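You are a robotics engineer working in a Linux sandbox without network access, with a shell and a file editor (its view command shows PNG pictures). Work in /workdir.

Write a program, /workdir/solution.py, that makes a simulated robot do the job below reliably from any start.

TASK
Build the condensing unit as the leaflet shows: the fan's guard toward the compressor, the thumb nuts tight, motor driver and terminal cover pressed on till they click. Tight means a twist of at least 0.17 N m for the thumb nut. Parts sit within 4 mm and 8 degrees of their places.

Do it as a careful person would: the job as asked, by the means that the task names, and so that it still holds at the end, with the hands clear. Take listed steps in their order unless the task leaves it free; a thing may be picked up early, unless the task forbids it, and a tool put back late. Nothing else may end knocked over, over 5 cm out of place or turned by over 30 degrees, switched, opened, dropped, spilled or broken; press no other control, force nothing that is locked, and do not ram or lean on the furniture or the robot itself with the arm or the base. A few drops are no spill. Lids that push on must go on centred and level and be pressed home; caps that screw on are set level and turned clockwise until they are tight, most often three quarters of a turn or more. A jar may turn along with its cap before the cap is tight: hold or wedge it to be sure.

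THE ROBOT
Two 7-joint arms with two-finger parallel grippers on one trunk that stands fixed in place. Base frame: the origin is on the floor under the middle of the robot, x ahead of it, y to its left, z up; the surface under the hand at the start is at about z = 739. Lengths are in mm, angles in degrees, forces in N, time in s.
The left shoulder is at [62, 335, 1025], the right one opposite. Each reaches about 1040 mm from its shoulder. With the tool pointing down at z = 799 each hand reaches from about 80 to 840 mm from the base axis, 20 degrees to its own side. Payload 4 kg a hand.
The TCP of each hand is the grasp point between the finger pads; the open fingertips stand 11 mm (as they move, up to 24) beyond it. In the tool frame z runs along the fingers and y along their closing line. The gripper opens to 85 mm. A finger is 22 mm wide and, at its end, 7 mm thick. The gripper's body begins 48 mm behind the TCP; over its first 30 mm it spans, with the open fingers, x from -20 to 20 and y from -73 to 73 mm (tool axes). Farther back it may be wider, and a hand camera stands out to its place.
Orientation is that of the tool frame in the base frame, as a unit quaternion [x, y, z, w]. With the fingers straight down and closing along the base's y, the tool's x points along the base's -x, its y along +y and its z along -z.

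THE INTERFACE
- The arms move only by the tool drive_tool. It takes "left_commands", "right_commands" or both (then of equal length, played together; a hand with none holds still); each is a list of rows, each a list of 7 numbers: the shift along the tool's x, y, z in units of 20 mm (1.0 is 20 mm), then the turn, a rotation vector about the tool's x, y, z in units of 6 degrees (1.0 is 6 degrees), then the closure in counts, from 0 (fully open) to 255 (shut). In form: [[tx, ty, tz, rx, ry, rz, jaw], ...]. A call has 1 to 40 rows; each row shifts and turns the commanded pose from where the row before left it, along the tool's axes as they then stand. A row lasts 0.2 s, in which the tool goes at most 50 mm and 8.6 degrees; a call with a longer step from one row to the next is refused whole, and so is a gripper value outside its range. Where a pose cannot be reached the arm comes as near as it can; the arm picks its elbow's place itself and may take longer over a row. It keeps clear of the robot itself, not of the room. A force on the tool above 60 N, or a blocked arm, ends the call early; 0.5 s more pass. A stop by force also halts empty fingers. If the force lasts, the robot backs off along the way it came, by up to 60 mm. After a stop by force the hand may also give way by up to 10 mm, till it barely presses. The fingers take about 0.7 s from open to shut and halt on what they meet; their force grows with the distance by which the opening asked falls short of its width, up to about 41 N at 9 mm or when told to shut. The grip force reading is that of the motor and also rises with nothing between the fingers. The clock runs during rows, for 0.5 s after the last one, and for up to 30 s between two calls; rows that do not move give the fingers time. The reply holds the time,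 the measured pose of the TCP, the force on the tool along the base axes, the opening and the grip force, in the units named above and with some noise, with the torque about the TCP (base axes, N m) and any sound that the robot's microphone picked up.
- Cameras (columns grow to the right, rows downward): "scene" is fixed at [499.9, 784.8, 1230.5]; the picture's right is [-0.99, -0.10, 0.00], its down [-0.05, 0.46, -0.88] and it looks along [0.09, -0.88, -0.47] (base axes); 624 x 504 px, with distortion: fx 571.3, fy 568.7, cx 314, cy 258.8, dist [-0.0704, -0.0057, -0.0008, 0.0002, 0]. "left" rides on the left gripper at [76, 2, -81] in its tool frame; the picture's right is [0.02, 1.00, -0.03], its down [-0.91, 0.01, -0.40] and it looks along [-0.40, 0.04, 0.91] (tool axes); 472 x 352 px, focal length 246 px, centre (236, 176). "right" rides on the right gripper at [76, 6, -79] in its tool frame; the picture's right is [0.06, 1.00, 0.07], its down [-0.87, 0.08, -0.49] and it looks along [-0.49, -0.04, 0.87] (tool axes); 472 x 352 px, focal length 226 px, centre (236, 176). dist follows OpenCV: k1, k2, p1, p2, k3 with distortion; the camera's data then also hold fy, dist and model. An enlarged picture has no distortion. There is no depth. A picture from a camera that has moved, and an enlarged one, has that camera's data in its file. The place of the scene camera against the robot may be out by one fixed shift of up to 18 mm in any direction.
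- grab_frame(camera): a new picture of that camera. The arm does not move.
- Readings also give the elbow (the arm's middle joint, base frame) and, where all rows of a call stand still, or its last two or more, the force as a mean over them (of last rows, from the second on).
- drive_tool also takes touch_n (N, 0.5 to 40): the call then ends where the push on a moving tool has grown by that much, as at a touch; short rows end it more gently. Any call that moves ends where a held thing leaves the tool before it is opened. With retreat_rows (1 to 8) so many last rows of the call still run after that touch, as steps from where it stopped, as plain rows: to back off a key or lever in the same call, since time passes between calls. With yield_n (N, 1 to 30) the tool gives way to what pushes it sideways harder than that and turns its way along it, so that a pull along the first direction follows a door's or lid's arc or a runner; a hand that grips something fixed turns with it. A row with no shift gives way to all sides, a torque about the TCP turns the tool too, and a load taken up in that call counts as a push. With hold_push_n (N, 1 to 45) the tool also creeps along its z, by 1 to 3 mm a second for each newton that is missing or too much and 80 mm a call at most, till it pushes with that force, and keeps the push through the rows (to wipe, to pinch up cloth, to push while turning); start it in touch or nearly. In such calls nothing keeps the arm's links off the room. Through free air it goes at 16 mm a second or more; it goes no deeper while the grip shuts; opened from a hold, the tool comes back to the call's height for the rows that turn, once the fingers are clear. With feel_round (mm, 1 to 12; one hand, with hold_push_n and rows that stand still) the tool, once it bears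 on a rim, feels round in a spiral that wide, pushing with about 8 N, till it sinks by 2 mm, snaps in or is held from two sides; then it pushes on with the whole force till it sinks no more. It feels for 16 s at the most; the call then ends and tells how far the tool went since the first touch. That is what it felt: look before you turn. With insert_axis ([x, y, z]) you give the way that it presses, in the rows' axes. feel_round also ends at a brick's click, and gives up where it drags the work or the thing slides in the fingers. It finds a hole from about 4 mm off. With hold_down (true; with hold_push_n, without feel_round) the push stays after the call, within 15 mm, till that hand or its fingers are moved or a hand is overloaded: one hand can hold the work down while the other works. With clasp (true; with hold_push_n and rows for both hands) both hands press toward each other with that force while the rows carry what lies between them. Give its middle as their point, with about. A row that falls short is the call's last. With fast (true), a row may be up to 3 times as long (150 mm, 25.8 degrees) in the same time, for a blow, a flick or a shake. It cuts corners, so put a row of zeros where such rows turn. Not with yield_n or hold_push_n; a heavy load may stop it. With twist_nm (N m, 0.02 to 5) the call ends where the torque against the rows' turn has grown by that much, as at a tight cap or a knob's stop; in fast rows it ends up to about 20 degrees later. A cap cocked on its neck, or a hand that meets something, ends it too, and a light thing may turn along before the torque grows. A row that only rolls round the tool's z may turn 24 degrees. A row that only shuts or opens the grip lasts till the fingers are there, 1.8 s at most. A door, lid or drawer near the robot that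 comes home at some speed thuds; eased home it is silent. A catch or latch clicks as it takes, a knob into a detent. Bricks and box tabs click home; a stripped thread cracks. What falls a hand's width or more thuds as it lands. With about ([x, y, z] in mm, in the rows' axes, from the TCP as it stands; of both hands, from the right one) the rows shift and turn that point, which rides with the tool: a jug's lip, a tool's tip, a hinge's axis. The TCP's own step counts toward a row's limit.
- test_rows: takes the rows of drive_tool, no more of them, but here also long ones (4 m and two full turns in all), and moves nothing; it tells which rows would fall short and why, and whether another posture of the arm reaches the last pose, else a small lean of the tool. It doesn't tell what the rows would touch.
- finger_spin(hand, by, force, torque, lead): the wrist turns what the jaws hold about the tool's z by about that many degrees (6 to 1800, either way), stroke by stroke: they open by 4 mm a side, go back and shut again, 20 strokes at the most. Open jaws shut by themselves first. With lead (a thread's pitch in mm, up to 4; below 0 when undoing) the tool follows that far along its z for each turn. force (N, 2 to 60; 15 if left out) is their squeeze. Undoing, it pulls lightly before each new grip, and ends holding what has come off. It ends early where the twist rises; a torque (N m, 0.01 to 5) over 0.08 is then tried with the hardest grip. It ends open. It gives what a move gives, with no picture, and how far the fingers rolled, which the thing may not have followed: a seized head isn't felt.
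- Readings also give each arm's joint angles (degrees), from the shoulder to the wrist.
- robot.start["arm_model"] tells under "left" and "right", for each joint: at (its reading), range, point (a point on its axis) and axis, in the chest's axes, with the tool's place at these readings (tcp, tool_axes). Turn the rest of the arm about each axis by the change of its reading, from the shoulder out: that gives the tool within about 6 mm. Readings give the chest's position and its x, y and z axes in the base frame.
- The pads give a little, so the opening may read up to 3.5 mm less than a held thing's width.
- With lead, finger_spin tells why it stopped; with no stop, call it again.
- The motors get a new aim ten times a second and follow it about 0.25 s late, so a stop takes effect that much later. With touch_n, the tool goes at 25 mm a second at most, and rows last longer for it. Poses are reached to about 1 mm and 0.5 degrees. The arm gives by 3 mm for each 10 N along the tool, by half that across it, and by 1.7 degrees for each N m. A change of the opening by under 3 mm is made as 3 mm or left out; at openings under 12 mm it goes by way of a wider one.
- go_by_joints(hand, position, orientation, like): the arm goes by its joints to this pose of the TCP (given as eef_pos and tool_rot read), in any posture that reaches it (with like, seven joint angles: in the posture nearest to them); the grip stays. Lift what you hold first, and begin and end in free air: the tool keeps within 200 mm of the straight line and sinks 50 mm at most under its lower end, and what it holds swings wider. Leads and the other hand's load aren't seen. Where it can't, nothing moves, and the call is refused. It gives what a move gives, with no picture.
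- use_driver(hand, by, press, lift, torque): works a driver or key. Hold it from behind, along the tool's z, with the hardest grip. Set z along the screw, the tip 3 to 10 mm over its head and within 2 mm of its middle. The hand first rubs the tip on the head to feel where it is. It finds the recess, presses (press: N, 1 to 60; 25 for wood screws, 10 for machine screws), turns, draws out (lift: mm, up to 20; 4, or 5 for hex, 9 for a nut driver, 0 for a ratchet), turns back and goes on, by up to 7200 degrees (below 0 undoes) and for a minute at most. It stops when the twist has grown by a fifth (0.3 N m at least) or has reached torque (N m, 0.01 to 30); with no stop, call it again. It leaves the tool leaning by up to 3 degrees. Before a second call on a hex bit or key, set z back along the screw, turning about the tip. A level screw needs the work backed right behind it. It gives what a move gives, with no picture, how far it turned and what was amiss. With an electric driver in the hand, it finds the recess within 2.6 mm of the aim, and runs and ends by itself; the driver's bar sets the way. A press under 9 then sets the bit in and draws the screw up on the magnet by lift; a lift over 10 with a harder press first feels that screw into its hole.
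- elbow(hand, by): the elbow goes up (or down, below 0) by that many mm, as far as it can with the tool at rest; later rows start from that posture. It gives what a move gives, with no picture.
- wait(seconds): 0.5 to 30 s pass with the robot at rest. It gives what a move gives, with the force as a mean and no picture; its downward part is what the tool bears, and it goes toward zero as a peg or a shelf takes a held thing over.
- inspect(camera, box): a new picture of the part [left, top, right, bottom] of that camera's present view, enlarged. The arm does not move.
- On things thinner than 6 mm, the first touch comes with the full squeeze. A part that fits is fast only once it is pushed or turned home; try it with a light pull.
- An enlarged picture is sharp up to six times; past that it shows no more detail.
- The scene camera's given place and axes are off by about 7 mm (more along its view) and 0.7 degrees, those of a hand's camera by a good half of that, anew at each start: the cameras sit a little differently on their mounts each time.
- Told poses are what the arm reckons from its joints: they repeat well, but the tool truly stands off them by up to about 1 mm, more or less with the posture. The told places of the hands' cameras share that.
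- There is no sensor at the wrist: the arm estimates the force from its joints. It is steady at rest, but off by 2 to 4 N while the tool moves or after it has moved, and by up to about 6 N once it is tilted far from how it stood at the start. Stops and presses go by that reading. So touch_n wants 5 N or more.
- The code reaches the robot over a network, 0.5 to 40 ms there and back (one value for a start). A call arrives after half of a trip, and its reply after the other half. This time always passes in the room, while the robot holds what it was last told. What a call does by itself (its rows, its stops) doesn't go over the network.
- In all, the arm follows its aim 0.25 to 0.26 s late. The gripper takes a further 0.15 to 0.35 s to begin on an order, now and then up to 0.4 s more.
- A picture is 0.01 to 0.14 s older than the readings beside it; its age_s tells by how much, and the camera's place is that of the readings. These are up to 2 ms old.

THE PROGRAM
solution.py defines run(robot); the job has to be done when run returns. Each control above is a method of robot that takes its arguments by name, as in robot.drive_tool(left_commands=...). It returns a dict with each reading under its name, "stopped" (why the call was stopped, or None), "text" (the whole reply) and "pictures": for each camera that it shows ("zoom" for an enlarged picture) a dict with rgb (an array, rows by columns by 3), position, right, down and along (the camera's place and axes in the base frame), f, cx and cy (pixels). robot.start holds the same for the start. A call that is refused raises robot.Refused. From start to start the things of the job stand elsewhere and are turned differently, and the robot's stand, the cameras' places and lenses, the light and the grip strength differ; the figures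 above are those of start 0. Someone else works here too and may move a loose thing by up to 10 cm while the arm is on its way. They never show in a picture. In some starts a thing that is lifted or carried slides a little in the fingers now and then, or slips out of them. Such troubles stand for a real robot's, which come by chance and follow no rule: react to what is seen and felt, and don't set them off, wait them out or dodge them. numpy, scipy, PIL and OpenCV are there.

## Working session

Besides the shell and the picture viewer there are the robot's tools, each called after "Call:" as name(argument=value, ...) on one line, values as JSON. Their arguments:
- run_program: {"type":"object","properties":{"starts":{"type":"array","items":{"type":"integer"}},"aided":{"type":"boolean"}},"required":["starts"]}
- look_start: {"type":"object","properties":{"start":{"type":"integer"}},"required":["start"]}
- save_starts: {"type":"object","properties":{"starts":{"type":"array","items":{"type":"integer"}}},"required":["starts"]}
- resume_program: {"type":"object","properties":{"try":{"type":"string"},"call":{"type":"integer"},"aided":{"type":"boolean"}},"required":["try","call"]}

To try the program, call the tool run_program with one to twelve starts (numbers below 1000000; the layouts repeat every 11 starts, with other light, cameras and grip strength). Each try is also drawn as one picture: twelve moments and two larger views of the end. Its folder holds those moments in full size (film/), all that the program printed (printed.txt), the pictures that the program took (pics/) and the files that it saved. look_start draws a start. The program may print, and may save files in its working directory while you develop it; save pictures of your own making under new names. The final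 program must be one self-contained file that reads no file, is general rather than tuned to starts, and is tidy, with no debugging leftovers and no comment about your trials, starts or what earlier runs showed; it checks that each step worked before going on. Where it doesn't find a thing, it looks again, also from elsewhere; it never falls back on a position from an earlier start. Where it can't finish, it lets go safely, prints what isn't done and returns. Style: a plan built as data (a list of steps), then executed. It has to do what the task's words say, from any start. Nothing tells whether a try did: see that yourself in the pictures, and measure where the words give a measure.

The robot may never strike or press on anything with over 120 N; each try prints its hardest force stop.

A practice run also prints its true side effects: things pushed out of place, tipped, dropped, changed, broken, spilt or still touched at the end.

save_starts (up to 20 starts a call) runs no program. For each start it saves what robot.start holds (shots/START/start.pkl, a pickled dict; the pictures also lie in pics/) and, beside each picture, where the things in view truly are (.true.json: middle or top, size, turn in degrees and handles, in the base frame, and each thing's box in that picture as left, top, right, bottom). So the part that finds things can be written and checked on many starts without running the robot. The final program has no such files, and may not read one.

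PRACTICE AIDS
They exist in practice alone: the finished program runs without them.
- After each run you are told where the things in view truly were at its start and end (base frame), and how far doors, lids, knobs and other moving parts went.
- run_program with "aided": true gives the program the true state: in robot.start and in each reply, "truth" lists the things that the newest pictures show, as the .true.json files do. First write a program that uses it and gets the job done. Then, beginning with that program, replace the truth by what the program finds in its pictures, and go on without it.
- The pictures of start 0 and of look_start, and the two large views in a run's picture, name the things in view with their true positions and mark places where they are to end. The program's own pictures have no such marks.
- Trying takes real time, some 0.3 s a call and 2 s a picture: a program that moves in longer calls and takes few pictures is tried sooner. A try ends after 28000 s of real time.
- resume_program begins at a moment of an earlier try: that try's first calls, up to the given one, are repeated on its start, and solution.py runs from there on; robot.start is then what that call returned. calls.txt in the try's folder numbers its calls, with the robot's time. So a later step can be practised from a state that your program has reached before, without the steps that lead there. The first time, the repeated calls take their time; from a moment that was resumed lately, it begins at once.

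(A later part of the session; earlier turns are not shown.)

```bash
cd /workdir && cat src/00_head.py src/10_geometry.py src/20_models.py
```

```text
"""Builds the condensing unit of the leaflet with two arms and their hand cameras.

Every part has a mesh, which is fitted to the edges in enlarged pictures: on the bench, in the hand and in its seat.
PLAN lists the steps; each one is checked by sight, touch or sound before the next begins.
Lengths are in mm and angles in degrees. Meshes and seats are drawn at one nominal size and scaled to what is seen.
"""
import itertools
import re
from collections import Counter, defaultdict
from contextlib import suppress
from dataclasses import dataclass
from functools import lru_cache, partial
from operator import itemgetter

import cv2
import numpy as np
from scipy.spatial import cKDTree
from scipy.spatial.transform import Rotation

UP = np.array([0.0, 0.0, 1.0])


class Trouble(Exception):
    """A step did not go as it should."""


# ---------------------------------------------------------------- geometry

def pose(at=(0, 0, 0), yaw=0.0, pitch=0.0, roll=0.0):
    """A 4 x 4 frame: turned about z, then about its y, then about its x."""
    angles = np.radians([yaw, pitch, roll])
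    (cz, cy, cx), (sz, sy, sx) = np.cos(angles), np.sin(angles)
    return np.array([[cz * cy, cz * sy * sx - sz * cx, cz * sy * cx + sz * sx, at[0]],
                     [sz * cy, sz * sy * sx + cz * cx, sz * sy * cx - cz * sx, at[1]],
                     [-sy, cy * sx, cy * cx, at[2]],
                     [0, 0, 0, 1.0]])


def twist(vector):
    """The frame of a shift (mm) and a rotation vector (degrees)."""
    frame = pose(vector[:3])
    frame[:3, :3] = Rotation.from_rotvec(vector[3:6], degrees=True).as_matrix()
    return frame


def untwist(frame):
    return np.r_[frame[:3, 3], Rotation.from_matrix(frame[:3, :3]).as_rotvec(degrees=True)]


def inv(frame):
    return np.linalg.inv(frame)


def carry(frame, points):
    return np.asarray(points, float) @ frame[:3, :3].T + frame[:3, 3]


def sized(frame, scale):
    return frame * [scale, scale, scale, 1]


def scale_of(frame):
    return norm(frame[:3, 0])


def rigid(frame):
    return sized(frame, 1 / scale_of(frame))


def raised(frame, by):
    return pose((0, 0, by)) @ frame


def turned(frame, yaw, about=(0, 0, 0)):
    """The frame, turned about the vertical through one of its points."""
    pivot = carry(frame, about)
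    return pose(pivot, yaw) @ pose(-pivot) @ frame


def unit(vectors):
    return vectors / (np.linalg.norm(vectors, axis=-1, keepdims=True) + 1e-12)


def norm(vector):
    return float(np.linalg.norm(vector))


def heading(vector):
    return float(np.degrees(np.arctan2(vector[1], vector[0])))


def wrap(angle, period=360.0):
    return (angle + period / 2) % period - period / 2


def tilt_of(frame):
    return float(np.degrees(np.arccos(np.clip(frame[2, 2] / scale_of(frame), -1, 1))))


def lathe(profile, colours, frame=np.eye(4), sides=32):
    """A loft of circles; the profile lists (radius, height) from the bottom, round the outside, to the top."""
    a = np.linspace(0, 2 * np.pi, sides, endpoint=False)
    return carry(frame, [np.c_[r * np.cos(a), r * np.sin(a), np.full(sides, z)] for r, z in profile]), colours


def oblong(profile, colours, frame=np.eye(4)):
    """A loft of rectangles; the profile lists (half length, half width, height)."""
    return carry(frame, [[(x, y, z), (-x, y, z), (-x, -y, z), (x, -y, z)] for x, y, z in profile]), colours


def block(x, y, bottom, top, colour, frame=np.eye(4)):
    return oblong([(0, 0, bottom), (x, y, bottom), (x, y, top), (0, 0, top)], colour, frame)


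def bevelled(x, y, top, bevel, colour):
    def ring(a, b, cut, z):
        return [(sx * u, sy * v, z) for sx, sy in ((1, 1), (-1, 1), (-1, -1), (1, -1))
                for u, v in ((a, b - cut), (a - cut, b))[::sx * sy]]

    face = (x - bevel, y - bevel, 0.05)
    return np.array([ring(0, 0, 0, 0), ring(*face, 0), ring(x, y, bevel, bevel), ring(x, y, bevel, top - bevel),
                     ring(*face, top), ring(0, 0, 0, top)], float), colour


def prism(outline, bottom, top, colour, frame=np.eye(4)):
    outline = np.asarray(outline, float)
    middle = np.zeros_like(outline) + outline.mean(0)
    layers = [(middle, bottom), (outline, bottom), (outline, top), (middle, top)]
    return carry(frame, [np.c_[ring, np.full(len(ring), z)] for ring, z in layers]), colour


def tube(path, radius, colour):
    """A round tube along a path of (x, z) points."""
    path = np.asarray(path, float)
    legs = unit(np.diff(path, axis=0))
    ways = np.r_[legs[:1], legs[:-1] + legs[1:], legs[-1:]]
    return np.array([lathe([(radius, 0)], colour, pose((x, 0, z), pitch=heading(way[::-1])), 20)[0][0]
                     for (x, z), way in zip(path, ways)]), colour


class Mesh:
    """Coloured four-sided faces and the edges between them, made from lofts."""

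    def __init__(self, *lofts):
        quads, colours, edges, sides = [], [], [], []
        for rings, colour in lofts:
            bands, count = len(rings) - 1, rings.shape[1]
            names = colour.split()
            ahead = np.roll(rings, -1, 1)
            index = len(colours) + np.arange(bands * count).reshape(bands, count)
            quads.append(np.stack([rings[:-1], ahead[:-1], ahead[1:], rings[1:]], 2).reshape(-1, 4, 3))
            colours += [names[min(band, len(names) - 1)] for band in range(bands) for _ in range(count)]
            edges += [np.stack([rings[:-1], rings[1:]], 2), np.stack([rings[1:-1], ahead[1:-1]], 2)]
            sides += [np.stack([index, np.roll(index, 1, 1)], 2), np.stack([index[:-1], index[1:]], 2)]
        self.quads = q = np.concatenate(quads)
        self.colours = np.array(colours)
        self.edges = np.concatenate([e.reshape(-1, 2, 3) for e in edges])
        self.sides = np.concatenate([s.reshape(-1, 2) for s in sides])
        spans = np.cross(q[:, 2] - q[:, 0], q[:, 3] - q[:, 1]) / 2
        self.normals, self.areas, self.centres = unit(spans), np.linalg.norm(spans, axis=1), q.mean(1)
        one, other = self.sides.T
        bent = (self.normals[one] * self.normals[other]).sum(1) < 0.8
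        self.creased = bent | (self.colours[one] != self.colours[other])
        self.low, self.high = q.min((0, 1)), q.max((0, 1))
        self.corners = np.array(list(itertools.product(*zip(self.low, self.high))))
        self.middle = (self.low + self.high) / 2

    def facing(self, eye):
        return ((eye - self.centres) * self.normals).sum(1) > 0

    def scatter(self, count):
        """Points spread over the surface, and the faces that they lie on."""
        faces = np.searchsorted(np.cumsum(self.areas), (np.arange(count) + 0.5) / count * self.areas.sum())
        u, v = ((np.arange(count)[:, None] * step + 0.5) % 1 for step in (0.7548777, 0.5698403))
        a, b, c, d = self.quads[faces].transpose(1, 0, 2)
        return (a + u * (b - a)) * (1 - v) + (d + u * (c - d)) * v, faces

    def hides(self, eye, points, margin=0.4):
        """Which points lie behind the surface as seen from the eye."""
        hidden = np.zeros(len(points), bool)
        rays = points - eye
        with np.errstate(divide="ignore", invalid="ignore"):
            spans = np.sort([(self.low - eye) / rays, (self.high - eye) / rays], axis=0)
        near = np.flatnonzero(np.maximum(spans[0].max(1), 0) < np.minimum(spans[1].min(1), 1))
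        front = self.facing(eye)
        if len(near) and front.any():
            quads, normals, ways = self.quads[front] - eye, self.normals[front], unit(rays[near])
            walls = unit(np.cross(np.roll(quads, -1, 1), quads)).astype(np.float32)
            inside = np.ones((len(near), len(quads)), bool)
            for k in range(4):
                inside &= ways.astype(np.float32) @ walls[:, k].T >= -1e-7
            ray, face = np.nonzero(inside)
            depth = (quads[face, 0] * normals[face]).sum(1) / np.minimum((ways[ray] * normals[face]).sum(1), -1e-9)
            hidden[near[ray[depth < np.linalg.norm(rays[near[ray]], axis=1) - margin]]] = True
        return hidden

    def outline(self, eye, spacing):
        """Evenly spaced places (edge, share of its length) on the creases and the silhouette."""
        one, other = self.facing(eye)[self.sides.T]
        edges = np.flatnonzero((one != other) | (self.creased & one))
        lengths = np.linalg.norm(np.diff(self.edges[edges], axis=1)[:, 0], axis=1)
        ends = np.cumsum(lengths)
        along = np.arange(spacing / 2, lengths.sum(), spacing)
        k = np.searchsorted(ends, along)
        return edges[k], 1 - (ends[k] - along) / lengths[k], (one != other)[edges[k]]


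# ---------------------------------------------------------------- the parts and the hand

COMPRESSOR_SEAT = pose((78, 18, 28))
FEET = [pose(yaw=angle) @ pose((62, 0, 0)) for angle in (120, 0, 240)]
STUDS = [(COMPRESSOR_SEAT @ foot)[:2, 3] for foot in FEET]
SLOT = pose((-75, 20, 0))
RING = pose((-22, -68, 0))


def port(x, y, top, neck):
    return lathe([(5, top - 12 - neck), (5, top - 14), (7.6, top - 12), (7.6, top), (5.7, top), (4.5, top - 1.3),
                  (4.5, top - 10), (0, top - 10)], "copper", pose((x, y, 0)), 24)


def pan_mesh():
    def cup(bore, frame):
        return lathe([(bore + 3, 12), (bore + 3, 32), (bore + 1.3, 32), (bore, 29), (bore, 12), (bore - 1, 12)],
                     "grey", frame)

    def walls(x, y, top, colour, frame):
        shape = [(4, 12), (3, 12), (3, top - 0.3), (1.5, top), (0, top - 3), (0, 12), (-1, 12)]
        return oblong([(x + out, y + out, z) for out, z in shape], colour, frame)

    studs = [lathe([(3.95, 12), (3.95, 41.4), (2.75, 43), (0, 43)], "grey", pose((x, y, 0)), 16) for x, y in STUDS]
    return Mesh(bevelled(160, 100, 12, 2.6, "white"), *studs,
                cup(11.7, pose((-109, 80, 0))), cup(11.7, pose((-109, -40, 0))), cup(20.8, RING),
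                walls(13.3, 46.8, 30, "grey", SLOT), walls(35.5, 13.5, 20, "black", pose((112, -76, 0))),
                block(40, 8, 11, 12.1, "blue", pose((-100, -86, 0))))


def mount_mesh():
    return Mesh(lathe([(4.45, 0), (13.85, 0), (13.85, 5), (12.4, 8), (13.85, 11), (13.85, 16), (4.45, 16), (4.45, 0),
                       (5, 0)], "black"))


def nut_mesh():
    return Mesh(lathe([(4, 0), (6.9, 0), (7.9, 1), (7.9, 5), (10.6, 5), (11.8, 6.2), (11.8, 14.6), (10.6, 16), (4, 16),
                       (4, 0), (5, 0)], "yellow"))


def cover_mesh():
    return Mesh(lathe([(0, 10), (9.2, 10), (9.2, 1.3), (10.35, 0), (12.65, 0), (12.65, 16.8), (11.45, 18), (0, 18)],
                      "yellow"))


def receiver_mesh():
    return Mesh(lathe([(0, 0), (20, 0), (20, 89), (16, 100), (5, 106)], "red"), port(0, 0, 130, 12))


def compressor_mesh():
    eyes = [lathe([(4.5, 0), (11.7, 0), (11.7, 4), (4.5, 4), (4.5, 0), (5, 0)], "black", foot, 24) for foot in FEET]
    legs = [prism([(-47, -19.1), (-5.5, -10.1), (-5.5, 10.1), (-47, 19.1)], 0, 4, "black", foot) for foot in FEET]
    return Mesh(*eyes, *legs, port(-16, 8, 114, 22),
                lathe([(0, 2), (27.9, 2), (27.9, 67), (28.4, 68.3), (28.4, 73), (25, 82), (0, 83)], "black"),
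                lathe([(9, 80), (9, 91.2), (8, 92.2), (0, 92.2)], "yellow", pose((11, -6, 0))),
                lathe([(0, 18), (4, 18), (11.3, 24), (11.3, 66), (4, 72), (4, 82), (5, 82), (5, 87.3), (4, 88.3),
                       (0, 88.3)], "black black black black copper blue", pose((20, 34.6, 0)), 24))


def driver_mesh():
    fins = [block(0.85, 12, 37, 50, "grey", pose((x, 0, 0))) for x in np.linspace(-32, 32, 13)]
    return Mesh(bevelled(35, 13, 34, 2, "blue"), block(33, 12, 34, 37, "grey"),
                block(25, 13.1, 13.8, 27.2, "white"), *fins)


def condenser_mesh():
    headers = [lathe([(0, 0), (11, 0), (11, 116), (7.6, 116), (7.6, 130), (5.7, 130), (4.5, 128.7), (4.5, 120),
                      (0, 120)], "grey grey grey copper", pose((0, y, 0)), 24) for y in (-60, 60)]
    return Mesh(*headers, block(8.9, 55, 24.5, 113.6, "grey"))


def pipe_mesh(span, radius, length, colour):
    bend = [(span / 2 - 16.4 * t * t, 34 - 16.4 * (1 - t) ** 2) for t in np.linspace(0, 1, 7)]
    half = [(span / 2, 0), *bend]
    return Mesh(tube([(-x, z) for x, z in half] + half[::-1], 3.95, "copper"),
                lathe([(3.95, -length - 7), (radius, -length), (radius, length), (3.95, length + 7)], colour,
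                      pose((0, 0, 34), pitch=90), 24))


@dataclass
class Handle:
    """Where the fingers can take a part."""
    at: tuple
    width: float            # between the pads
    depth: float            # how far past its middle the fingertips go
    bearings: tuple = (0,)  # where the hand's camera may be, seen from the part
    leans: tuple = (0,)     # sideways leans of the hand that it allows
    squeeze: float = 12     # how far under the width the jaws are told to go
    lift: float = 25        # how far the hand rises till the part hangs free


@dataclass(eq=False)
class Kind:
    """A kind of thing."""
    name: str
    mesh: Mesh
    period: float               # the turn after which it looks the same, 0 if it is round
    handles: tuple = ()
    rests: tuple = ((0, 0),)    # how it can rest on the bench, the best way first: tipped by how much, and which way
    pegs: tuple = ((0, 0, 0),)  # the points that have to meet the seat
    flip: float = 360           # the roll after which it looks the same
    weight: float = 0           # N, where it matters
    slender: bool = False       # it can roll between the pads, and its ends need a closer look

    def __post_init__(self):
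        self.points = self.mesh.scatter(int(min(self.mesh.areas.sum() / 14, 7000)))[0]
        rolls, yaws = np.arange(0, 360, self.flip), np.arange(0, 360, self.period or 15)
        self.turns = np.array([pose(self.mesh.middle * UP, yaw, roll=roll) @ pose(-self.mesh.middle * UP)
                               for roll in rolls for yaw in yaws])

    def bottom(self, frame):
        return carry(frame, self.mesh.quads)[..., 2].min()

    def stance(self, scale, tip=0, way=0):
        """Its frame when it rests on the origin, tipped like that."""
        frame = sized(pose(pitch=tip) @ pose(yaw=-way), scale) @ pose(-self.mesh.middle * UP)
        return raised(frame, -self.bottom(frame))

    def period_in(self, frame):
        """The turn about the vertical after which it looks the same."""
        return self.period if abs(tilt_of(frame) - 90) > 85 else 360


UPRIGHT, ON_SIDE, UPSIDE_DOWN = (0, 0), (90, 0), (180, 0)
EIGHTHS = 0, -22.5, 22.5, -45, 45

PAN = Kind("base pan", pan_mesh(), 360)
BOARD = Kind("parts board", Mesh(block(90, 120, 0, 15, "wood")), 180)
MOUNT = Kind("mount", mount_mesh(), 0,
             handles=(Handle((0, 0, 11), 27, 8, squeeze=5), Handle((0, 0, 8), 16, 4, leans=(90,), squeeze=5)),
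             rests=(UPRIGHT, ON_SIDE), flip=180)
NUT = Kind("thumb nut", nut_mesh(), 0,
           handles=(Handle((0, 0, 12), 24.5, 8), Handle((0, 0, 4), 24.5, 9.5), Handle((0, 0, 8), 16, 5, leans=(90,))),
           rests=(UPRIGHT, ON_SIDE, UPSIDE_DOWN, (45, 0)))
COVER = Kind("terminal cover", cover_mesh(), 0,
             handles=(Handle((0, 0, 13), 25.3, 7), Handle((0, 0, 5), 25.3, 10), Handle((0, 0, 9), 18, 4, leans=(90,))),
             rests=(UPRIGHT, ON_SIDE, UPSIDE_DOWN))
COMPRESSOR = Kind("compressor", compressor_mesh(), 360,
                  handles=(Handle((0, 0, 66), 56, 14, (*range(15, 106, 15), *range(195, 286, 15))),),
                  rests=(UPRIGHT, (102, 180), (102, 300), (92, 45), (92, 75)),
                  pegs=tuple(foot[:3, 3] for foot in FEET), weight=7)
DRIVER = Kind("motor driver", driver_mesh(), 180,
              handles=(Handle((0, 0, 30), 26, 14), Handle((0, 0, 22), 70, 9, (90,))),
              rests=(UPRIGHT, ON_SIDE, (90, 90), UPSIDE_DOWN), pegs=((-35, 0, 0), (35, 0, 0)))
FAN = Kind("fan", Mesh(block(12.5, 46, 0, 92, "black")), 360,
           handles=(Handle((0, 0, 78), 25, 18, (90, 270)),),
           rests=(UPRIGHT, ON_SIDE), pegs=((0, -46, 0), (0, 46, 0)), flip=90)
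RECEIVER = Kind("receiver", receiver_mesh(), 0, handles=(Handle((0, 0, 84), 40, 12),), rests=(UPRIGHT, ON_SIDE))
CONDENSER = Kind("condenser", condenser_mesh(), 180,
                 handles=(Handle((0, 0, 107), 18, 12, (90,)),
                          Handle((0, 60, 129.5), 15.2, 6.5, (0, 180), squeeze=4, lift=130)),
                 rests=(UPRIGHT, ON_SIDE), pegs=((0, -60, 0), (0, 60, 0)))
LIQUID_PIPE = Kind("liquid pipe", pipe_mesh(91.4, 10.9, 20, "black"), 180,
                   handles=(Handle((0, 0, 34), 21, 14, leans=EIGHTHS), Handle((45.7, 0, 11), 7.5, 6, (90, 270))),
                   rests=((90, 90),), pegs=((-45.7, 0, 0), (45.7, 0, 0)), slender=True)
DISCHARGE_PIPE = Kind("discharge pipe", pipe_mesh(179.3, 8.9, 28, "copper"), 180,
                      handles=(Handle((0, 0, 34), 17.5, 14, leans=EIGHTHS), Handle((89.65, 0, 11), 7.5, 6, (90, 270))),
                      rests=((90, 90),), pegs=((-89.65, 0, 0), (89.65, 0, 0)), slender=True)

WIDE = 85.0


def fingertip(gap):
    """How far the fingertips stand beyond the TCP; they swing on links."""
    return np.sqrt(57.5 ** 2 - (gap / 2 - 5.5) ** 2) - 32.8


def pads_mesh(gap):
    tip, arc = fingertip(gap), np.radians(np.linspace(0, 90, 5))
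    half = [(11, tip - 37.5), *zip(6.1 + 4.9 * np.cos(arc), tip - 4.9 + 4.9 * np.sin(arc))]
    outline = half + [(-x, z) for x, z in half[::-1]]
    rings = [np.array([(x, -gap / 2 - y, z) for x, z in outline]) for y in (0.1, 2.05, 6.7)]
    rings = [0 * rings[0] + rings[0].mean(0), *rings, 0 * rings[-1] + rings[-1].mean(0)]
    return Mesh(*[(carry(pose(yaw=yaw), rings), "black black grey") for yaw in (0, 180)])


@lru_cache(maxsize=None)
def fingers_mesh(gap, pads=True):
    """What the fingers hide from the hand's camera."""
    tip, y, lofts = fingertip(gap), gap / 2, []
    for side in (pose(), pose(yaw=180)):
        links = [(y + 1, tip - 40), (5, -85), (75, -90), (y + 33, tip - 46), (y + 10, tip - 37)]
        lofts += [block(8, 4, tip - 45, tip - 5, "black", side @ pose((0, y + 10.6, 0))),
                  prism(links, -16, 16, "black", side @ pose(yaw=90, roll=90))]
        if pads:
            lofts.append(block(12, 4.2, tip - 38, tip + 0.8, "black", side @ pose((0, y + 3.4, 0))))
    return Mesh(*lofts)


def hand_boxes(gap):
    """Boxes round the half of the hand with y above 0, as their low and high corners."""
    tip, y = fingertip(gap), gap / 2
    return np.array([[(-11, y, tip - 38), (11, y + 7, tip + 1)],
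                     [(-7, y + 7, tip - 38), (7, y + 14, tip - 5)],
                     [(-14, y + 1, tip - 50), (14, y + 16, tip - 37)],
                     [(-15, y, tip - 60), (15, y + 33, tip - 43)],
                     [(-18, y / 2 + 4, -60), (18, y / 2 + 50, tip - 60)],
                     [(-20, 0, -95), (20, 30, -48)],
                     [(-16, 0, -95), (16, y / 4 + 63, -58)],
                     [(-52, 0, -122), (0, 16, -84)],
                     [(30, 0, -128), (106, 21, -76)],
                     [(0, 0, -170), (74, 48, -140)],
                     [(-42, 0, -330), (42, 42, -95)]]).transpose(1, 0, 2)


@lru_cache(maxsize=None)
def hand_points(gap, spacing=40):
    """Points all over the hand."""
    grids = [[np.linspace(low, high, int((high - low) / spacing) + 2) for low, high in box]
             for box in hand_boxes(gap).transpose(1, 2, 0)[1:]]
    return np.r_[np.unique(pads_mesh(gap).quads.reshape(-1, 3), axis=0),
                 [(x, side * y, z) for grid in grids for x, y, z, side in itertools.product(*grid, (1, -1))]]


def hand_clearance(tool, gap, points):
    """The least distance from the hand to any of the points, up to 40 mm."""
    local = carry(inv(tool), points)
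    local[:, 1] = np.abs(local[:, 1])
    local = local[(local[:, 2] < 65) & (local[:, 1] < 115) & (np.abs(local[:, 0] - 25) < 120), None]
    low, high = hand_boxes(gap)
    outside = np.maximum(np.maximum(low - local, local - high), 0)
    return float(np.sqrt((outside ** 2).sum(2).min(initial=1600)))
```

```bash
cd /workdir && cat src/01_dev.py src/30_view.py src/35_fit.py src/37_colour.py
```

```text
import pickle, os, time  # DEV
np.set_printoptions(precision=2, suppress=True, linewidth=200)  # DEV
COUNT = [0, 0]  # DEV
def dev(*a): print(f"[{COUNT[1]}]", *[round(float(x), 2) if isinstance(x, (float, np.floating)) else x for x in a], flush=True, file=open('dev.txt', 'a') if os.path.exists('log.txt') else None)  # DEV
def snap(tag, views, items, others=(), seed=None):  # DEV
    if not os.path.exists('printed.txt'): return  # DEV
    os.makedirs('snaps', exist_ok=True); ims = []; COUNT[0] += 1  # DEV
    for v in views:  # DEV
        im = np.clip(255 * (v.rgb[:, :, ::-1] / 255) ** .8, 0, 255).astype(np.uint8).copy()  # DEV
        for mesh, T in items:  # DEV
            loc, n, rim = v.trace(mesh, T, others, 3)  # DEV
            for p, r in zip(np.rint(v.project(carry(T, loc))).astype(int), rim): im[p[1], p[0]] = (255, 0, 255) if r > .5 else (0, 220, 0)  # DEV
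        cv2.putText(im, f'{COUNT[0]} [{COUNT[1]}] {tag}', (5, 15), 0, .5, (0, 0, 255), 1); ims.append(im)  # DEV
    cv2.imwrite(f'snaps/{COUNT[0]:03d}_{COUNT[1]}_{tag.replace(" ", "_")}.png', np.hstack(ims))  # DEV
    names = {id(k.mesh): n for n, k in globals().items() if isinstance(k, Kind)}  # DEV
    pickle.dump(dict(views=[pack(v) for v in views], items=[(names.get(id(m)), T) for m, T in items], others=[(names.get(id(m)), T) for m, T in others], seed=seed), open(f'snaps/{COUNT[0]:03d}.pkl', 'wb'))  # DEV
class Spy:  # DEV
    def __init__(s, robot): s.robot = robot; s.start = robot.start; s.Refused = robot.Refused; s.log = open('log.txt', 'w'); s.truth = robot.start.get('truth')  # DEV
    def __getattr__(s, name):  # DEV
        def call(**k):  # DEV
            r = getattr(s.robot, name)(**k); COUNT[1] += 1; s.truth = r.get('truth')  # DEV
            if s.truth: pickle.dump((COUNT[1], name, s.truth), open('truth.pkl', 'ab'))  # DEV
            a = k.get('hand') or k.get('camera') or ('left' if 'left_commands' in k else 'right')  # DEV
            extra = [l for l in r['text'].split('\n') if not l.startswith(('left_', 'right_', 'chest', 't:', 'left joints', 'right joints'))]  # DEV
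            print(COUNT[1], name, {x: (len(y) if x.endswith('commands') else y) for x, y in k.items()}, *[r.get(x) for x in ('t', a + '_eef_pos', a + '_ft_force', a + '_wrist_torque', a + '_finger_gap', a + '_finger_force', a + '_joint angles') if x in r], extra if name != 'inspect' else '', file=s.log, flush=True)  # DEV
            return r  # DEV
        return call  # DEV
def pack(v): return dict(frame=v.frame, f=v.f, centre=v.centre, png=cv2.imencode('.png', v.rgb.astype(np.uint8))[1], tool=v.covers[0][1], gap=v.gap)  # DEV
STATE = None; T0 = time.time()  # DEV
def seats(): return [s[3] for s in PLAN if len(s) > 3]  # DEV
def checkpoint(bench, name):  # DEV
    dev('==', name, round(time.time() - T0)); names = {id(k): n for n, k in globals().items() if isinstance(k, Kind)}  # DEV
    os.makedirs('states', exist_ok=True); pickle.dump((name, bench.level, bench.scale, bench.ground, [(names[id(t.kind)], t.frame, t.seat and seats().index(t.seat), t.fast, t.fallen) for t in bench.things], [(a.correction, a.opening, a.load and bench.things.index(a.load), a.hold) for a in bench.arms]), open(f'states/{COUNT[1]}.pkl', 'wb'))  # DEV
def resume(bench):  # DEV
    if STATE is None: return  # DEV
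    name, bench.level, bench.scale, bench.ground, things, arms = STATE  # DEV
    bench.things = [Thing(globals()[n], f, None if s is None else seats()[s], *rest) for n, f, s, *rest in things]  # DEV
    for a, (c, o, l, h) in zip(bench.arms, arms): a.correction, a.opening, a.load, a.hold = c, o, None if l is None else bench.things[l], h  # DEV
    if name == 'trouble' and hasattr(a.robot, 'Refused'): recover(bench)  # DEV
def truly(bench, frame):  # DEV
    t = min(getattr(bench.arms[0].robot, 'truth', None) or [dict(centre=(0, 0, 0))], key=lambda t: norm(t.get('centre', (0, 0, 0)) - carry(frame, (0, 0, 8))))  # DEV
    return [t.get(k) for k in ('centre', 'yaw', 'tilt')]  # DEV


# ---------------------------------------------------------------- pictures

class View:
    """A picture, its camera's frame, and the (mesh, frame) pairs that rode in front of that camera."""

    def __init__(self, picture, correction=np.eye(4), covers=()):
        frame = pose(picture["position"])
        axes = np.array([picture["right"], picture["down"], picture["along"]]).T
        frame[:3, :3] = Rotation.from_matrix(axes).as_matrix()
        self.frame = frame @ correction
        self.f = picture["f"]
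        self.centre = np.array([picture["cx"], picture["cy"]]) - 0.5
        self.rgb = np.asarray(picture["rgb"], np.float32)
        self.size = np.array(self.rgb.shape[1::-1])
        self.covers = list(covers)
        self.maps = {}
        self.gap = getattr(View, "last", 85)  # DEV

    @property
    def eye(self):
        return self.frame[:3, 3]

    def depth(self, points):
        return np.maximum((points - self.eye) @ self.frame[:3, 2], 1.0)

    def project(self, points):
        local = (points - self.eye) @ self.frame[:3, :3]
        return self.centre + self.f * local[..., :2] / np.maximum(local[..., 2:], 1.0)

    def rays(self, pixels):
        flat = (np.asarray(pixels, float) - self.centre) / self.f
        return flat @ self.frame[:3, :2].T + self.frame[:3, 2]

    def on_level(self, pixels, z):
        rays = self.rays(pixels)
        return self.eye + rays * (z - self.eye[2]) / np.minimum(rays[..., 2:], -1e-3)

    def brightness(self, points):
        pixels = self.project(points)[None].astype(np.float32)
        return cv2.remap(self.rgb, pixels, None, cv2.INTER_LINEAR)[0].mean(1)

    def holds(self, pixels, border=3):
        return ((pixels >= border) & (pixels <= self.size - 1 - border)).all(-1)

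    def shows(self, points, solids):
        shown = self.holds(self.project(points))
        for mesh, frame in [*solids, *self.covers]:
            back = inv(frame)
            shown[shown] = ~mesh.hides(carry(back, self.eye), carry(back, points[shown]))
        return shown

    def trace(self, mesh, frame, others=(), spacing=5.0):
        """The visible edge points of a mesh: own coordinates, normals in the picture, and weights.

        The silhouette weighs more than the creases, and edges that crowd together in the picture share their weight.
        """
        zoom = self.f / self.depth(carry(frame, mesh.middle))
        step = max(spacing / zoom, 0.4)
        edges, share, rim = mesh.outline(carry(inv(frame), self.eye), step)
        start, end = mesh.edges[edges].transpose(1, 0, 2)
        local = start + (end - start) * share[:, None]
        points = carry(frame, local)
        pixels = self.project(points)
        way = self.project(carry(frame, local + 0.1 * unit(end - start))) - pixels
        keep = self.shows(points, [(mesh, frame), *others])
        keep &= np.linalg.norm(way, axis=1) > 0.02 * self.f / self.depth(points)
        _, cells, counts = np.unique(pixels[keep] // 16 @ (1, 1000), return_inverse=True, return_counts=True)
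        weights = np.where(rim[keep], 1, 0.45) / np.maximum(counts[cells] * step * zoom / 21, 1)
        self.traced = edges[keep], share[keep]  # DEV
        return local[keep], unit(way[keep])[:, ::-1] * [1, -1], weights

    def steps(self, pixels, normals, reach):
        """The colour steps along each normal: their offsets (px) and heights, 0 where there is none."""
        offsets = np.arange(-reach - 2, reach + 3)
        line = pixels[:, None] + offsets[:, None] * normals[:, None]
        aside = normals[:, None, ::-1] * [1, -1]
        profile = sum(cv2.remap(self.rgb, (line + k * aside).astype(np.float32), None, cv2.INTER_LINEAR,
                                borderMode=cv2.BORDER_REPLICATE) for k in (-2, -1, 0, 1, 2)) / 5
        slope = np.linalg.norm(profile[:, 2:] - profile[:, :-2], axis=2)
        before, here, after = slope[:, :-2], slope[:, 1:-1], slope[:, 2:]
        peak = (here >= before) & (here > after)
        shift = 0.5 * (before - after) / np.minimum(before - 2 * here + after, -1e-6)
        return offsets[2:-2] + shift * peak, here * peak / (40 + profile[:, 2:-2].mean(2)) * 140

    def match(self, points, normals, doubt):
        """Pairs edge points with steps about `doubt` mm away: planes through the eye, and their weights."""
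        pixels = self.project(points)
        spread = np.maximum(doubt * self.f / self.depth(points), 1.0)[:, None]
        offsets, heights = self.steps(pixels, normals, int(min(2.5 * spread.max(), 60)) + 1)
        trust = np.maximum(heights - 7, 0) / (heights + 25)
        best = np.arange(len(points)), (trust * np.exp(-0.5 * (offsets / spread) ** 2)).argmax(1)
        found = pixels + offsets[best][:, None] * normals
        planes = unit(np.cross(self.rays(found), self.rays(found + normals[:, ::-1] * [1, -1])))
        return planes, trust[best]

    def edge_map(self, blur):
        """For eight directions, how clear an edge lies within about `blur` px of each pixel."""
        blur = int(np.clip(round(blur), 1, 12))
        if blur not in self.maps:
            smooth = cv2.GaussianBlur(self.rgb, (0, 0), 0.8)
            gx, gy = (cv2.Sobel(smooth, -1, *d) / 4 for d in ((1, 0), (0, 1)))
            xx, yy, xy = (gx * gx).sum(2), (gy * gy).sum(2), (gx * gy).sum(2)
            height = np.sqrt(xx + yy) / (40 + smooth.mean(2)) * 140
            trust = np.maximum(height - 6, 0) / (height + 30)
            double = np.arctan2(2 * xy, xx - yy)
            disc = cv2.getStructuringElement(cv2.MORPH_ELLIPSE, (blur | 1, blur | 1))
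            layers = [trust * np.maximum(np.cos(double - k * np.float32(np.pi / 4)), 0) ** 3 for k in range(8)]
            layers = np.array([cv2.GaussianBlur(cv2.dilate(layer, disc), (0, 0), blur / 2) for layer in layers])
            self.maps[blur] = (layers - 0.7 * layers.mean(0)).astype(np.float16)
        return self.maps[blur]


def seek(mesh, frames, views, others, radius, step):
    """Slides the mesh over the level from each frame; gives (score, frame) for each, the best first."""
    line = np.arange(-np.ceil(radius / step), np.ceil(radius / step) + 1) * step
    shifts = np.array([(x, y, 0) for x in line for y in line if np.hypot(x, y) <= radius + step])
    found = []
    for frame in frames:
        scores, weight = np.zeros(len(shifts)), 20.0
        for view in views:
            blur = step * view.f / view.depth(carry(frame, mesh.middle))
            local, normals, weights = view.trace(mesh, frame, others, 6)
            pixels = np.rint(view.project(carry(frame, local) + shifts[:, None])).astype(int)
            u, v = np.clip(pixels, 0, view.size - 1).transpose(2, 0, 1)
            ways = np.rint(np.arctan2(normals[:, 1], normals[:, 0]) * 8 / np.pi).astype(int) % 8
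            scores += (view.edge_map(blur)[ways, v, u] * view.holds(pixels)) @ weights
            weight += weights.sum()
        found.append((scores.max() / weight, pose(shifts[scores.argmax()]) @ frame))
    return sorted(found, key=itemgetter(0), reverse=True)


def fit(mesh, frame, views, others, slack, doubts=(1.5, 1, 0.6, 0.4, 0.3), pivot=None):
    """Moves a mesh onto the edges in the views.

    slack is how far it is likely to be off in shift (3), turn (3) and size (percent), in the pivot's frame.
    """
    pivot = pose(carry(frame, mesh.middle * (slack[6] == 0))) if pivot is None else pivot
    stiffness = np.diag(1 / np.maximum(slack, 1e-6) ** 2)
    rest, moved = inv(pivot) @ frame, np.zeros(7)
    for doubt in doubts:
        traces = [(view, *view.trace(mesh, frame, others)) for view in views]
        for _ in range(2):
            normal, pull = stiffness.copy(), stiffness @ moved
            for view, local, normals, worth in traces:
                if len(local):
                    points = carry(frame, local)
                    planes, trust = view.match(points, normals, doubt)
                    misses = ((points - view.eye) * planes).sum(1)
                    noise = np.hypot(0.5 * view.depth(points) / view.f, 0.08)
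                    weights = 0.2 * trust * worth / noise ** 2
                    weights /= (1 + (misses / np.maximum(1.5 * noise, doubt / 1.5)) ** 2) ** 2
                    planes, arms = planes @ pivot[:3, :3], carry(inv(pivot), points) - moved[:3]
                    slopes = np.c_[planes, np.radians(np.cross(arms, planes)), (arms * planes).sum(1) / 100]
                    normal += slopes.T @ (slopes * weights[:, None])
                    pull += slopes.T @ (misses * weights)
            moved -= np.linalg.solve(normal, pull)
            frame = pivot @ sized(twist(moved), 1 + moved[6] / 100) @ rest
    return frame


def tally(mesh, frame, views, others, known=()):
    """How much of the mesh's visible edges shows where it should, not counting known solids' edges; and of how much."""
    hits, total = 0.0, 5.0
    for view in views:
        local, normals, weights = view.trace(mesh, frame, others, 4)
        if len(local):
            points = carry(frame, local)
            pixels, zoom = view.project(points), view.f / view.depth(points)
            offsets, heights = view.steps(pixels, normals, 5)
            shown = ((np.abs(offsets) < 0.6 + 0.3 * zoom[:, None]) & (heights > 11)).any(1)
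            for solid, place in known:
                theirs = view.project(carry(place, view.trace(solid, place, [(mesh, frame)], 2)[0]))
                shown &= cKDTree(theirs).query(pixels)[0] > 1 + zoom
            hits += weights @ shown
            total += weights.sum()
    return hits, total


def support(mesh, frame, views, others, known=()):
    """The share of the mesh's visible edges that the views bear out."""
    return np.divide(*tally(mesh, frame, views, others, known))


def best_of(mesh, frames, views, others):
    """The frame that explains the most edges with the fewest missing: (support, frame)."""
    hits, totals = np.transpose([tally(mesh, frame, views, others) for frame in frames])
    best = np.argmax(hits ** 3 / totals ** 2)
    return hits[best] / totals[best], frames[best]


def locate(kind, frames, views, others, radius, turn):
    """Where a resting thing is, within `radius` mm and `turn` degrees of one of the frames: (support, frame)."""
    mesh, tipped = kind.mesh, tilt_of(frames[0]) > 0.01
    reach = np.linalg.norm((mesh.corners - mesh.middle) @ frames[0][:2, :3].T, axis=1).max()
    sidelong = unit(views[0].eye - carry(frames[0], mesh.middle))[2] < 0.6
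    if sidelong:
        frames = [raised(frame, by) for frame in frames for by in (-1.5, 0, 1.5)]
    for step in [10] * (radius > 50) + [min(radius / 8, 4)] * (radius > 8) + [min(0.4 + reach / 300, 0.8)]:
        notch = np.degrees(1.5 * step / reach)
        yaws = np.arange(-np.ceil(turn / notch), np.ceil(turn / notch) + 1) * notch
        frames = [turned(frame, yaw, mesh.middle * UP) for frame in frames for yaw in yaws
                  if abs(yaw) <= (kind.period_in(frame) + notch) / 2]
        frames = [frame for _, frame in seek(mesh, frames, views, others, radius, step)[:3]]
        radius, turn = max(7, 1.5 * step), notch / 2
    slack = np.multiply((2, 2, 1, 2, 2, 3, 0), (1, 1, tipped or sidelong, tipped, tipped, 1, 0))
    frames = [fit(mesh, frame, views, others, slack, (0.8, 0.5, 0.3)) for frame in frames[:2]]
    return best_of(mesh, frames, views, others)


def roam(mesh, frames, views, others, slack, rounds, pivot=None, radius=0):
    """Fits a mesh from each of the frames, and then from random nudges of the best fit so far: (support, frame).

    Before each fit, it is slid over the level to the best place within the radius.
    """
    def settle(frame):
        frame = seek(mesh, [frame], views, others, radius, 1.5)[0][1] if radius else frame
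        return fit(mesh, frame, views, others, (*slack, 0), (slack[0] / 2, slack[0] / 3, 1, 0.6, 0.3), pivot)

    share, best = best_of(mesh, [settle(frame) for frame in frames], views, others)
    for nudge in np.random.default_rng(0).normal(0, slack, (rounds, 6)):
        about = pose(carry(best, mesh.middle)) if pivot is None else pivot
        share, best = best_of(mesh, [best, settle(about @ twist(nudge) @ inv(about) @ best)], views, others)
    return share, best


# ---------------------------------------------------------------- searching by colour

TINTS = {"black": 0, "white": 1, "grey": 1, "red": 2, "blue": 3, "yellow": 4, "copper": 4, "wood": 5}


def ramp(values, low, high):
    return np.clip((values - low) / (high - low), 0, 1)


def covered(view, solids, colours=tuple(TINTS)):
    """The pixels that lie on or beside the solids' faces of these colours."""
    mask = np.zeros(view.rgb.shape[:2], np.uint8)
    for mesh, frame in solids:
        for quad in view.project(carry(frame, mesh.quads[np.isin(mesh.colours, colours)])):
            cv2.fillConvexPoly(mask, np.rint(quad).astype(np.int32), 1)
    return cv2.dilate(mask, np.ones((5, 5), np.uint8)) > 0


def tints(view, level):
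    """How well each pixel fits each of the TINTS, judged against the wood of the bench; last, whether it counts."""
    rgb = cv2.GaussianBlur(view.rgb, (0, 0), 0.6)
    hue, saturation, value = cv2.split(cv2.cvtColor(rgb / 255, cv2.COLOR_RGB2HSV))
    free = ~covered(view, view.covers)
    chroma = saturation * value * (free & (hue < 75) & (saturation > 0.2) & (value > 0.35))
    wood = chroma > 0.5 * np.percentile(chroma, 95)
    light, depth = (np.median(x[wood]) for x in (value, saturation)) if wood.mean() > 0.02 else (0.8, 0.4)
    black = ramp(value / light, 0.7, 0.5) * ramp(saturation * value / (depth * light), 0.5, 0.3)
    white = ramp(saturation / depth, 0.7, 0.45) * ramp(value / light, 0.5, 0.8)
    red = ramp(np.abs(wrap(hue)), 22, 14) * ramp(saturation, 0.5, 0.65) * (1 - black)
    blue = ramp(np.abs(hue - 225), 45, 30) * ramp(saturation, 0.15, 0.35)
    window = int(60 * view.f / (view.eye[2] - level)) | 1
    ratios = np.log((rgb + 20) / (cv2.medianBlur(view.rgb.astype(np.uint8), min(window, 99)) + 20.0))
    odd = ramp(np.maximum(np.ptp(ratios, axis=2), ratios.mean(2)), 0.1, 0.25) * (1 - np.maximum(black, blue))
    wood = ramp(saturation / depth, 0.35, 0.6) * (1 - np.max([black, red, blue], 0))
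    return (np.dstack([black, white, red, blue, odd, wood * (1 - 0.4 * odd), free]) * free[..., None]).astype("f4")


class ColourMap:
    """The colours that several views show in layers over the bench, without the things that are known."""
    CELL, LAYER, RIM = 5.0, 10.0, 48

    def __init__(self, views, level, low, high):
        self.views, self.level, self.low = views, level, np.asarray(low, float)
        self.x, self.y = np.meshgrid(*(np.arange(a, b, self.CELL) for a, b in zip(low, high)), indexing="ij")
        self.maps = [tints(view, level) for view in views]
        self.layers = {}
        self.trim()

    def trim(self):
        """Drops the pixels that lie off the bench, which is the outline of the wide patches of wood."""
        wood = (self.mean(TINTS["wood"], np.zeros((1, 3))) > 0.5).astype(np.uint8)
        _, patches, stats, _ = cv2.connectedComponentsWithStats(cv2.erode(wood, np.ones((7, 7), np.uint8)))
        areas = np.r_[0, stats[1:, cv2.CC_STAT_AREA]]
        if areas.any():
            outline = cv2.convexHull(cv2.findNonZero((areas > areas.max() / 8)[patches].astype(np.uint8)))
            top = cv2.fillConvexPoly(np.zeros_like(wood), outline, 1)
            for view, maps in zip(self.views, self.maps):
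                points = view.on_level(np.dstack(np.meshgrid(*map(np.arange, view.size))), self.level)
                cells = (points[..., 1::-1] - self.low[::-1]) / self.CELL
                maps *= cv2.remap(top, cells.astype("f4"), None, cv2.INTER_NEAREST)[..., None]
        self.layers = {}

    def near(self, places, radius):
        """The cells that lie near any of the places."""
        return np.any([np.hypot(self.x - x, self.y - y) < radius for x, y, _ in places], axis=0)

    def blank(self, solids):
        """Lets the solids' own colours count as bare bench, though their white may be a part's too."""
        for view, maps in zip(self.views, self.maps):
            known = covered(view, solids)
            white = maps[known, TINTS["white"]]
            maps[known, TINTS["yellow"]] *= 1 - white
            for colour, tint in TINTS.items():
                maps[covered(view, solids, [colour]), tint] = 0
            maps[known, 5] = 0.8 * (maps[known, 6] - maps[known, :5].max(1))
            maps[known, TINTS["white"]] = np.maximum(maps[known, TINTS["white"]], 0.4 * white)
        self.layers = {}

    def layer(self, k):
        """Each tint as a mean over the views; wood, which shows that a place is empty, as their most."""
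        if k not in self.layers:
            points = np.dstack([self.x, self.y, np.full_like(self.x, self.level + k * self.LAYER)])
            sums, wood = 0, 0
            for view, maps in zip(self.views, self.maps):
                seen = cv2.remap(maps, view.project(points).astype("f4"), None, cv2.INTER_LINEAR)
                sums = sums + seen * unit(view.eye - points)[..., 2:].astype("f4") ** 3
                wood = np.maximum(wood, seen[..., 5])
            shares = np.dstack([sums[..., :5] / (sums[..., 6:] + 0.02), wood]).transpose(2, 0, 1)
            self.layers[k] = np.pad(shares, [(0, 0), (self.RIM, self.RIM), (self.RIM, self.RIM)])
        return self.layers[k]

    def mean(self, tint, points):
        """For each cell, the mean of a tint over points that are given from that cell."""
        rows, columns = self.x.shape
        cells = np.rint(points / (self.CELL, self.CELL, self.LAYER)).astype(int) + (self.RIM, self.RIM, 0)
        return sum(self.layer(k)[tint, i:i + rows, j:j + columns] for i, j, k in cells) / len(cells)

    @staticmethod
    def probes(mesh, stance):
        """What a part shows from above, as (tint, points, weight); last the wood round it."""
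        points, faces = mesh.scatter(1500)
        eyes = carry(inv(stance), [(0, 0, 500), (250, 0, 500), (-250, 0, 500), (0, 250, 500), (0, -250, 500)])
        weights = sum(np.maximum(mesh.normals[faces] @ unit(eye), 0) * ~mesh.hides(eye, points) for eye in eyes)
        points, colours = carry(stance, points), np.array([TINTS[name] for name in mesh.colours[faces]])
        probes, steps = [], (np.arange(24) + 0.5) / 24
        for tint in set(colours[weights > 0]):
            shares = np.cumsum(weights * (colours == tint)) / weights.sum()
            probes.append((tint, points[np.searchsorted(shares, steps * shares[-1])], shares[-1] ** 0.7))
        wider = (points[:, None, :2] + lathe([(9, 0)], "", sides=8)[0][0, :, :2]).reshape(-1, 2)
        hull = cv2.convexHull(wider.astype("f4"))[:, 0]
        hull = np.r_[hull, hull[:1]]
        along = np.r_[0, np.cumsum(np.linalg.norm(np.diff(hull, axis=0), axis=1))]
        rim = [np.interp(steps * along[-1], along, column) for column in hull.T]
        return probes + [(TINTS["wood"], np.c_[rim[0], rim[1], np.full(24, points[:, 2].mean())], 1.5)]

    def candidates(self, kind, stances, count, odds=1.0):
        """Gives the frames in which a part's colours fit best, one by one; the odds weigh the cells."""
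        frames, best, choice = [], np.zeros(self.x.shape), np.zeros(self.x.shape, int)
        for stance in stances:
            probes = self.probes(kind.mesh, stance)
            radius = np.linalg.norm(probes[-1][1][:, :2], axis=1).max()
            for yaw in np.arange(0, kind.period_in(stance) or 1, np.clip(900 // radius, 6, 30)):
                score = np.prod([(0.1 + 0.9 * self.mean(tint, carry(pose(yaw=yaw), points))) ** np.float32(weight)
                                 for tint, points, weight in probes], axis=0)
                choice[score > best], best = len(frames), np.maximum(best, score)
                frames.append(pose(yaw=yaw) @ stance)
        for _ in range(count):
            cell = np.unravel_index((best * odds).argmax(), best.shape)
            place = self.x[cell], self.y[cell], self.level
            dev("  colour", kind.name, np.array(place), best[cell], (best * odds)[cell])  # DEV
            best[self.near([place], max(norm(kind.mesh.high - kind.mesh.low) / 7, 20))] = 0
            yield pose(place) @ frames[choice[cell]]
```

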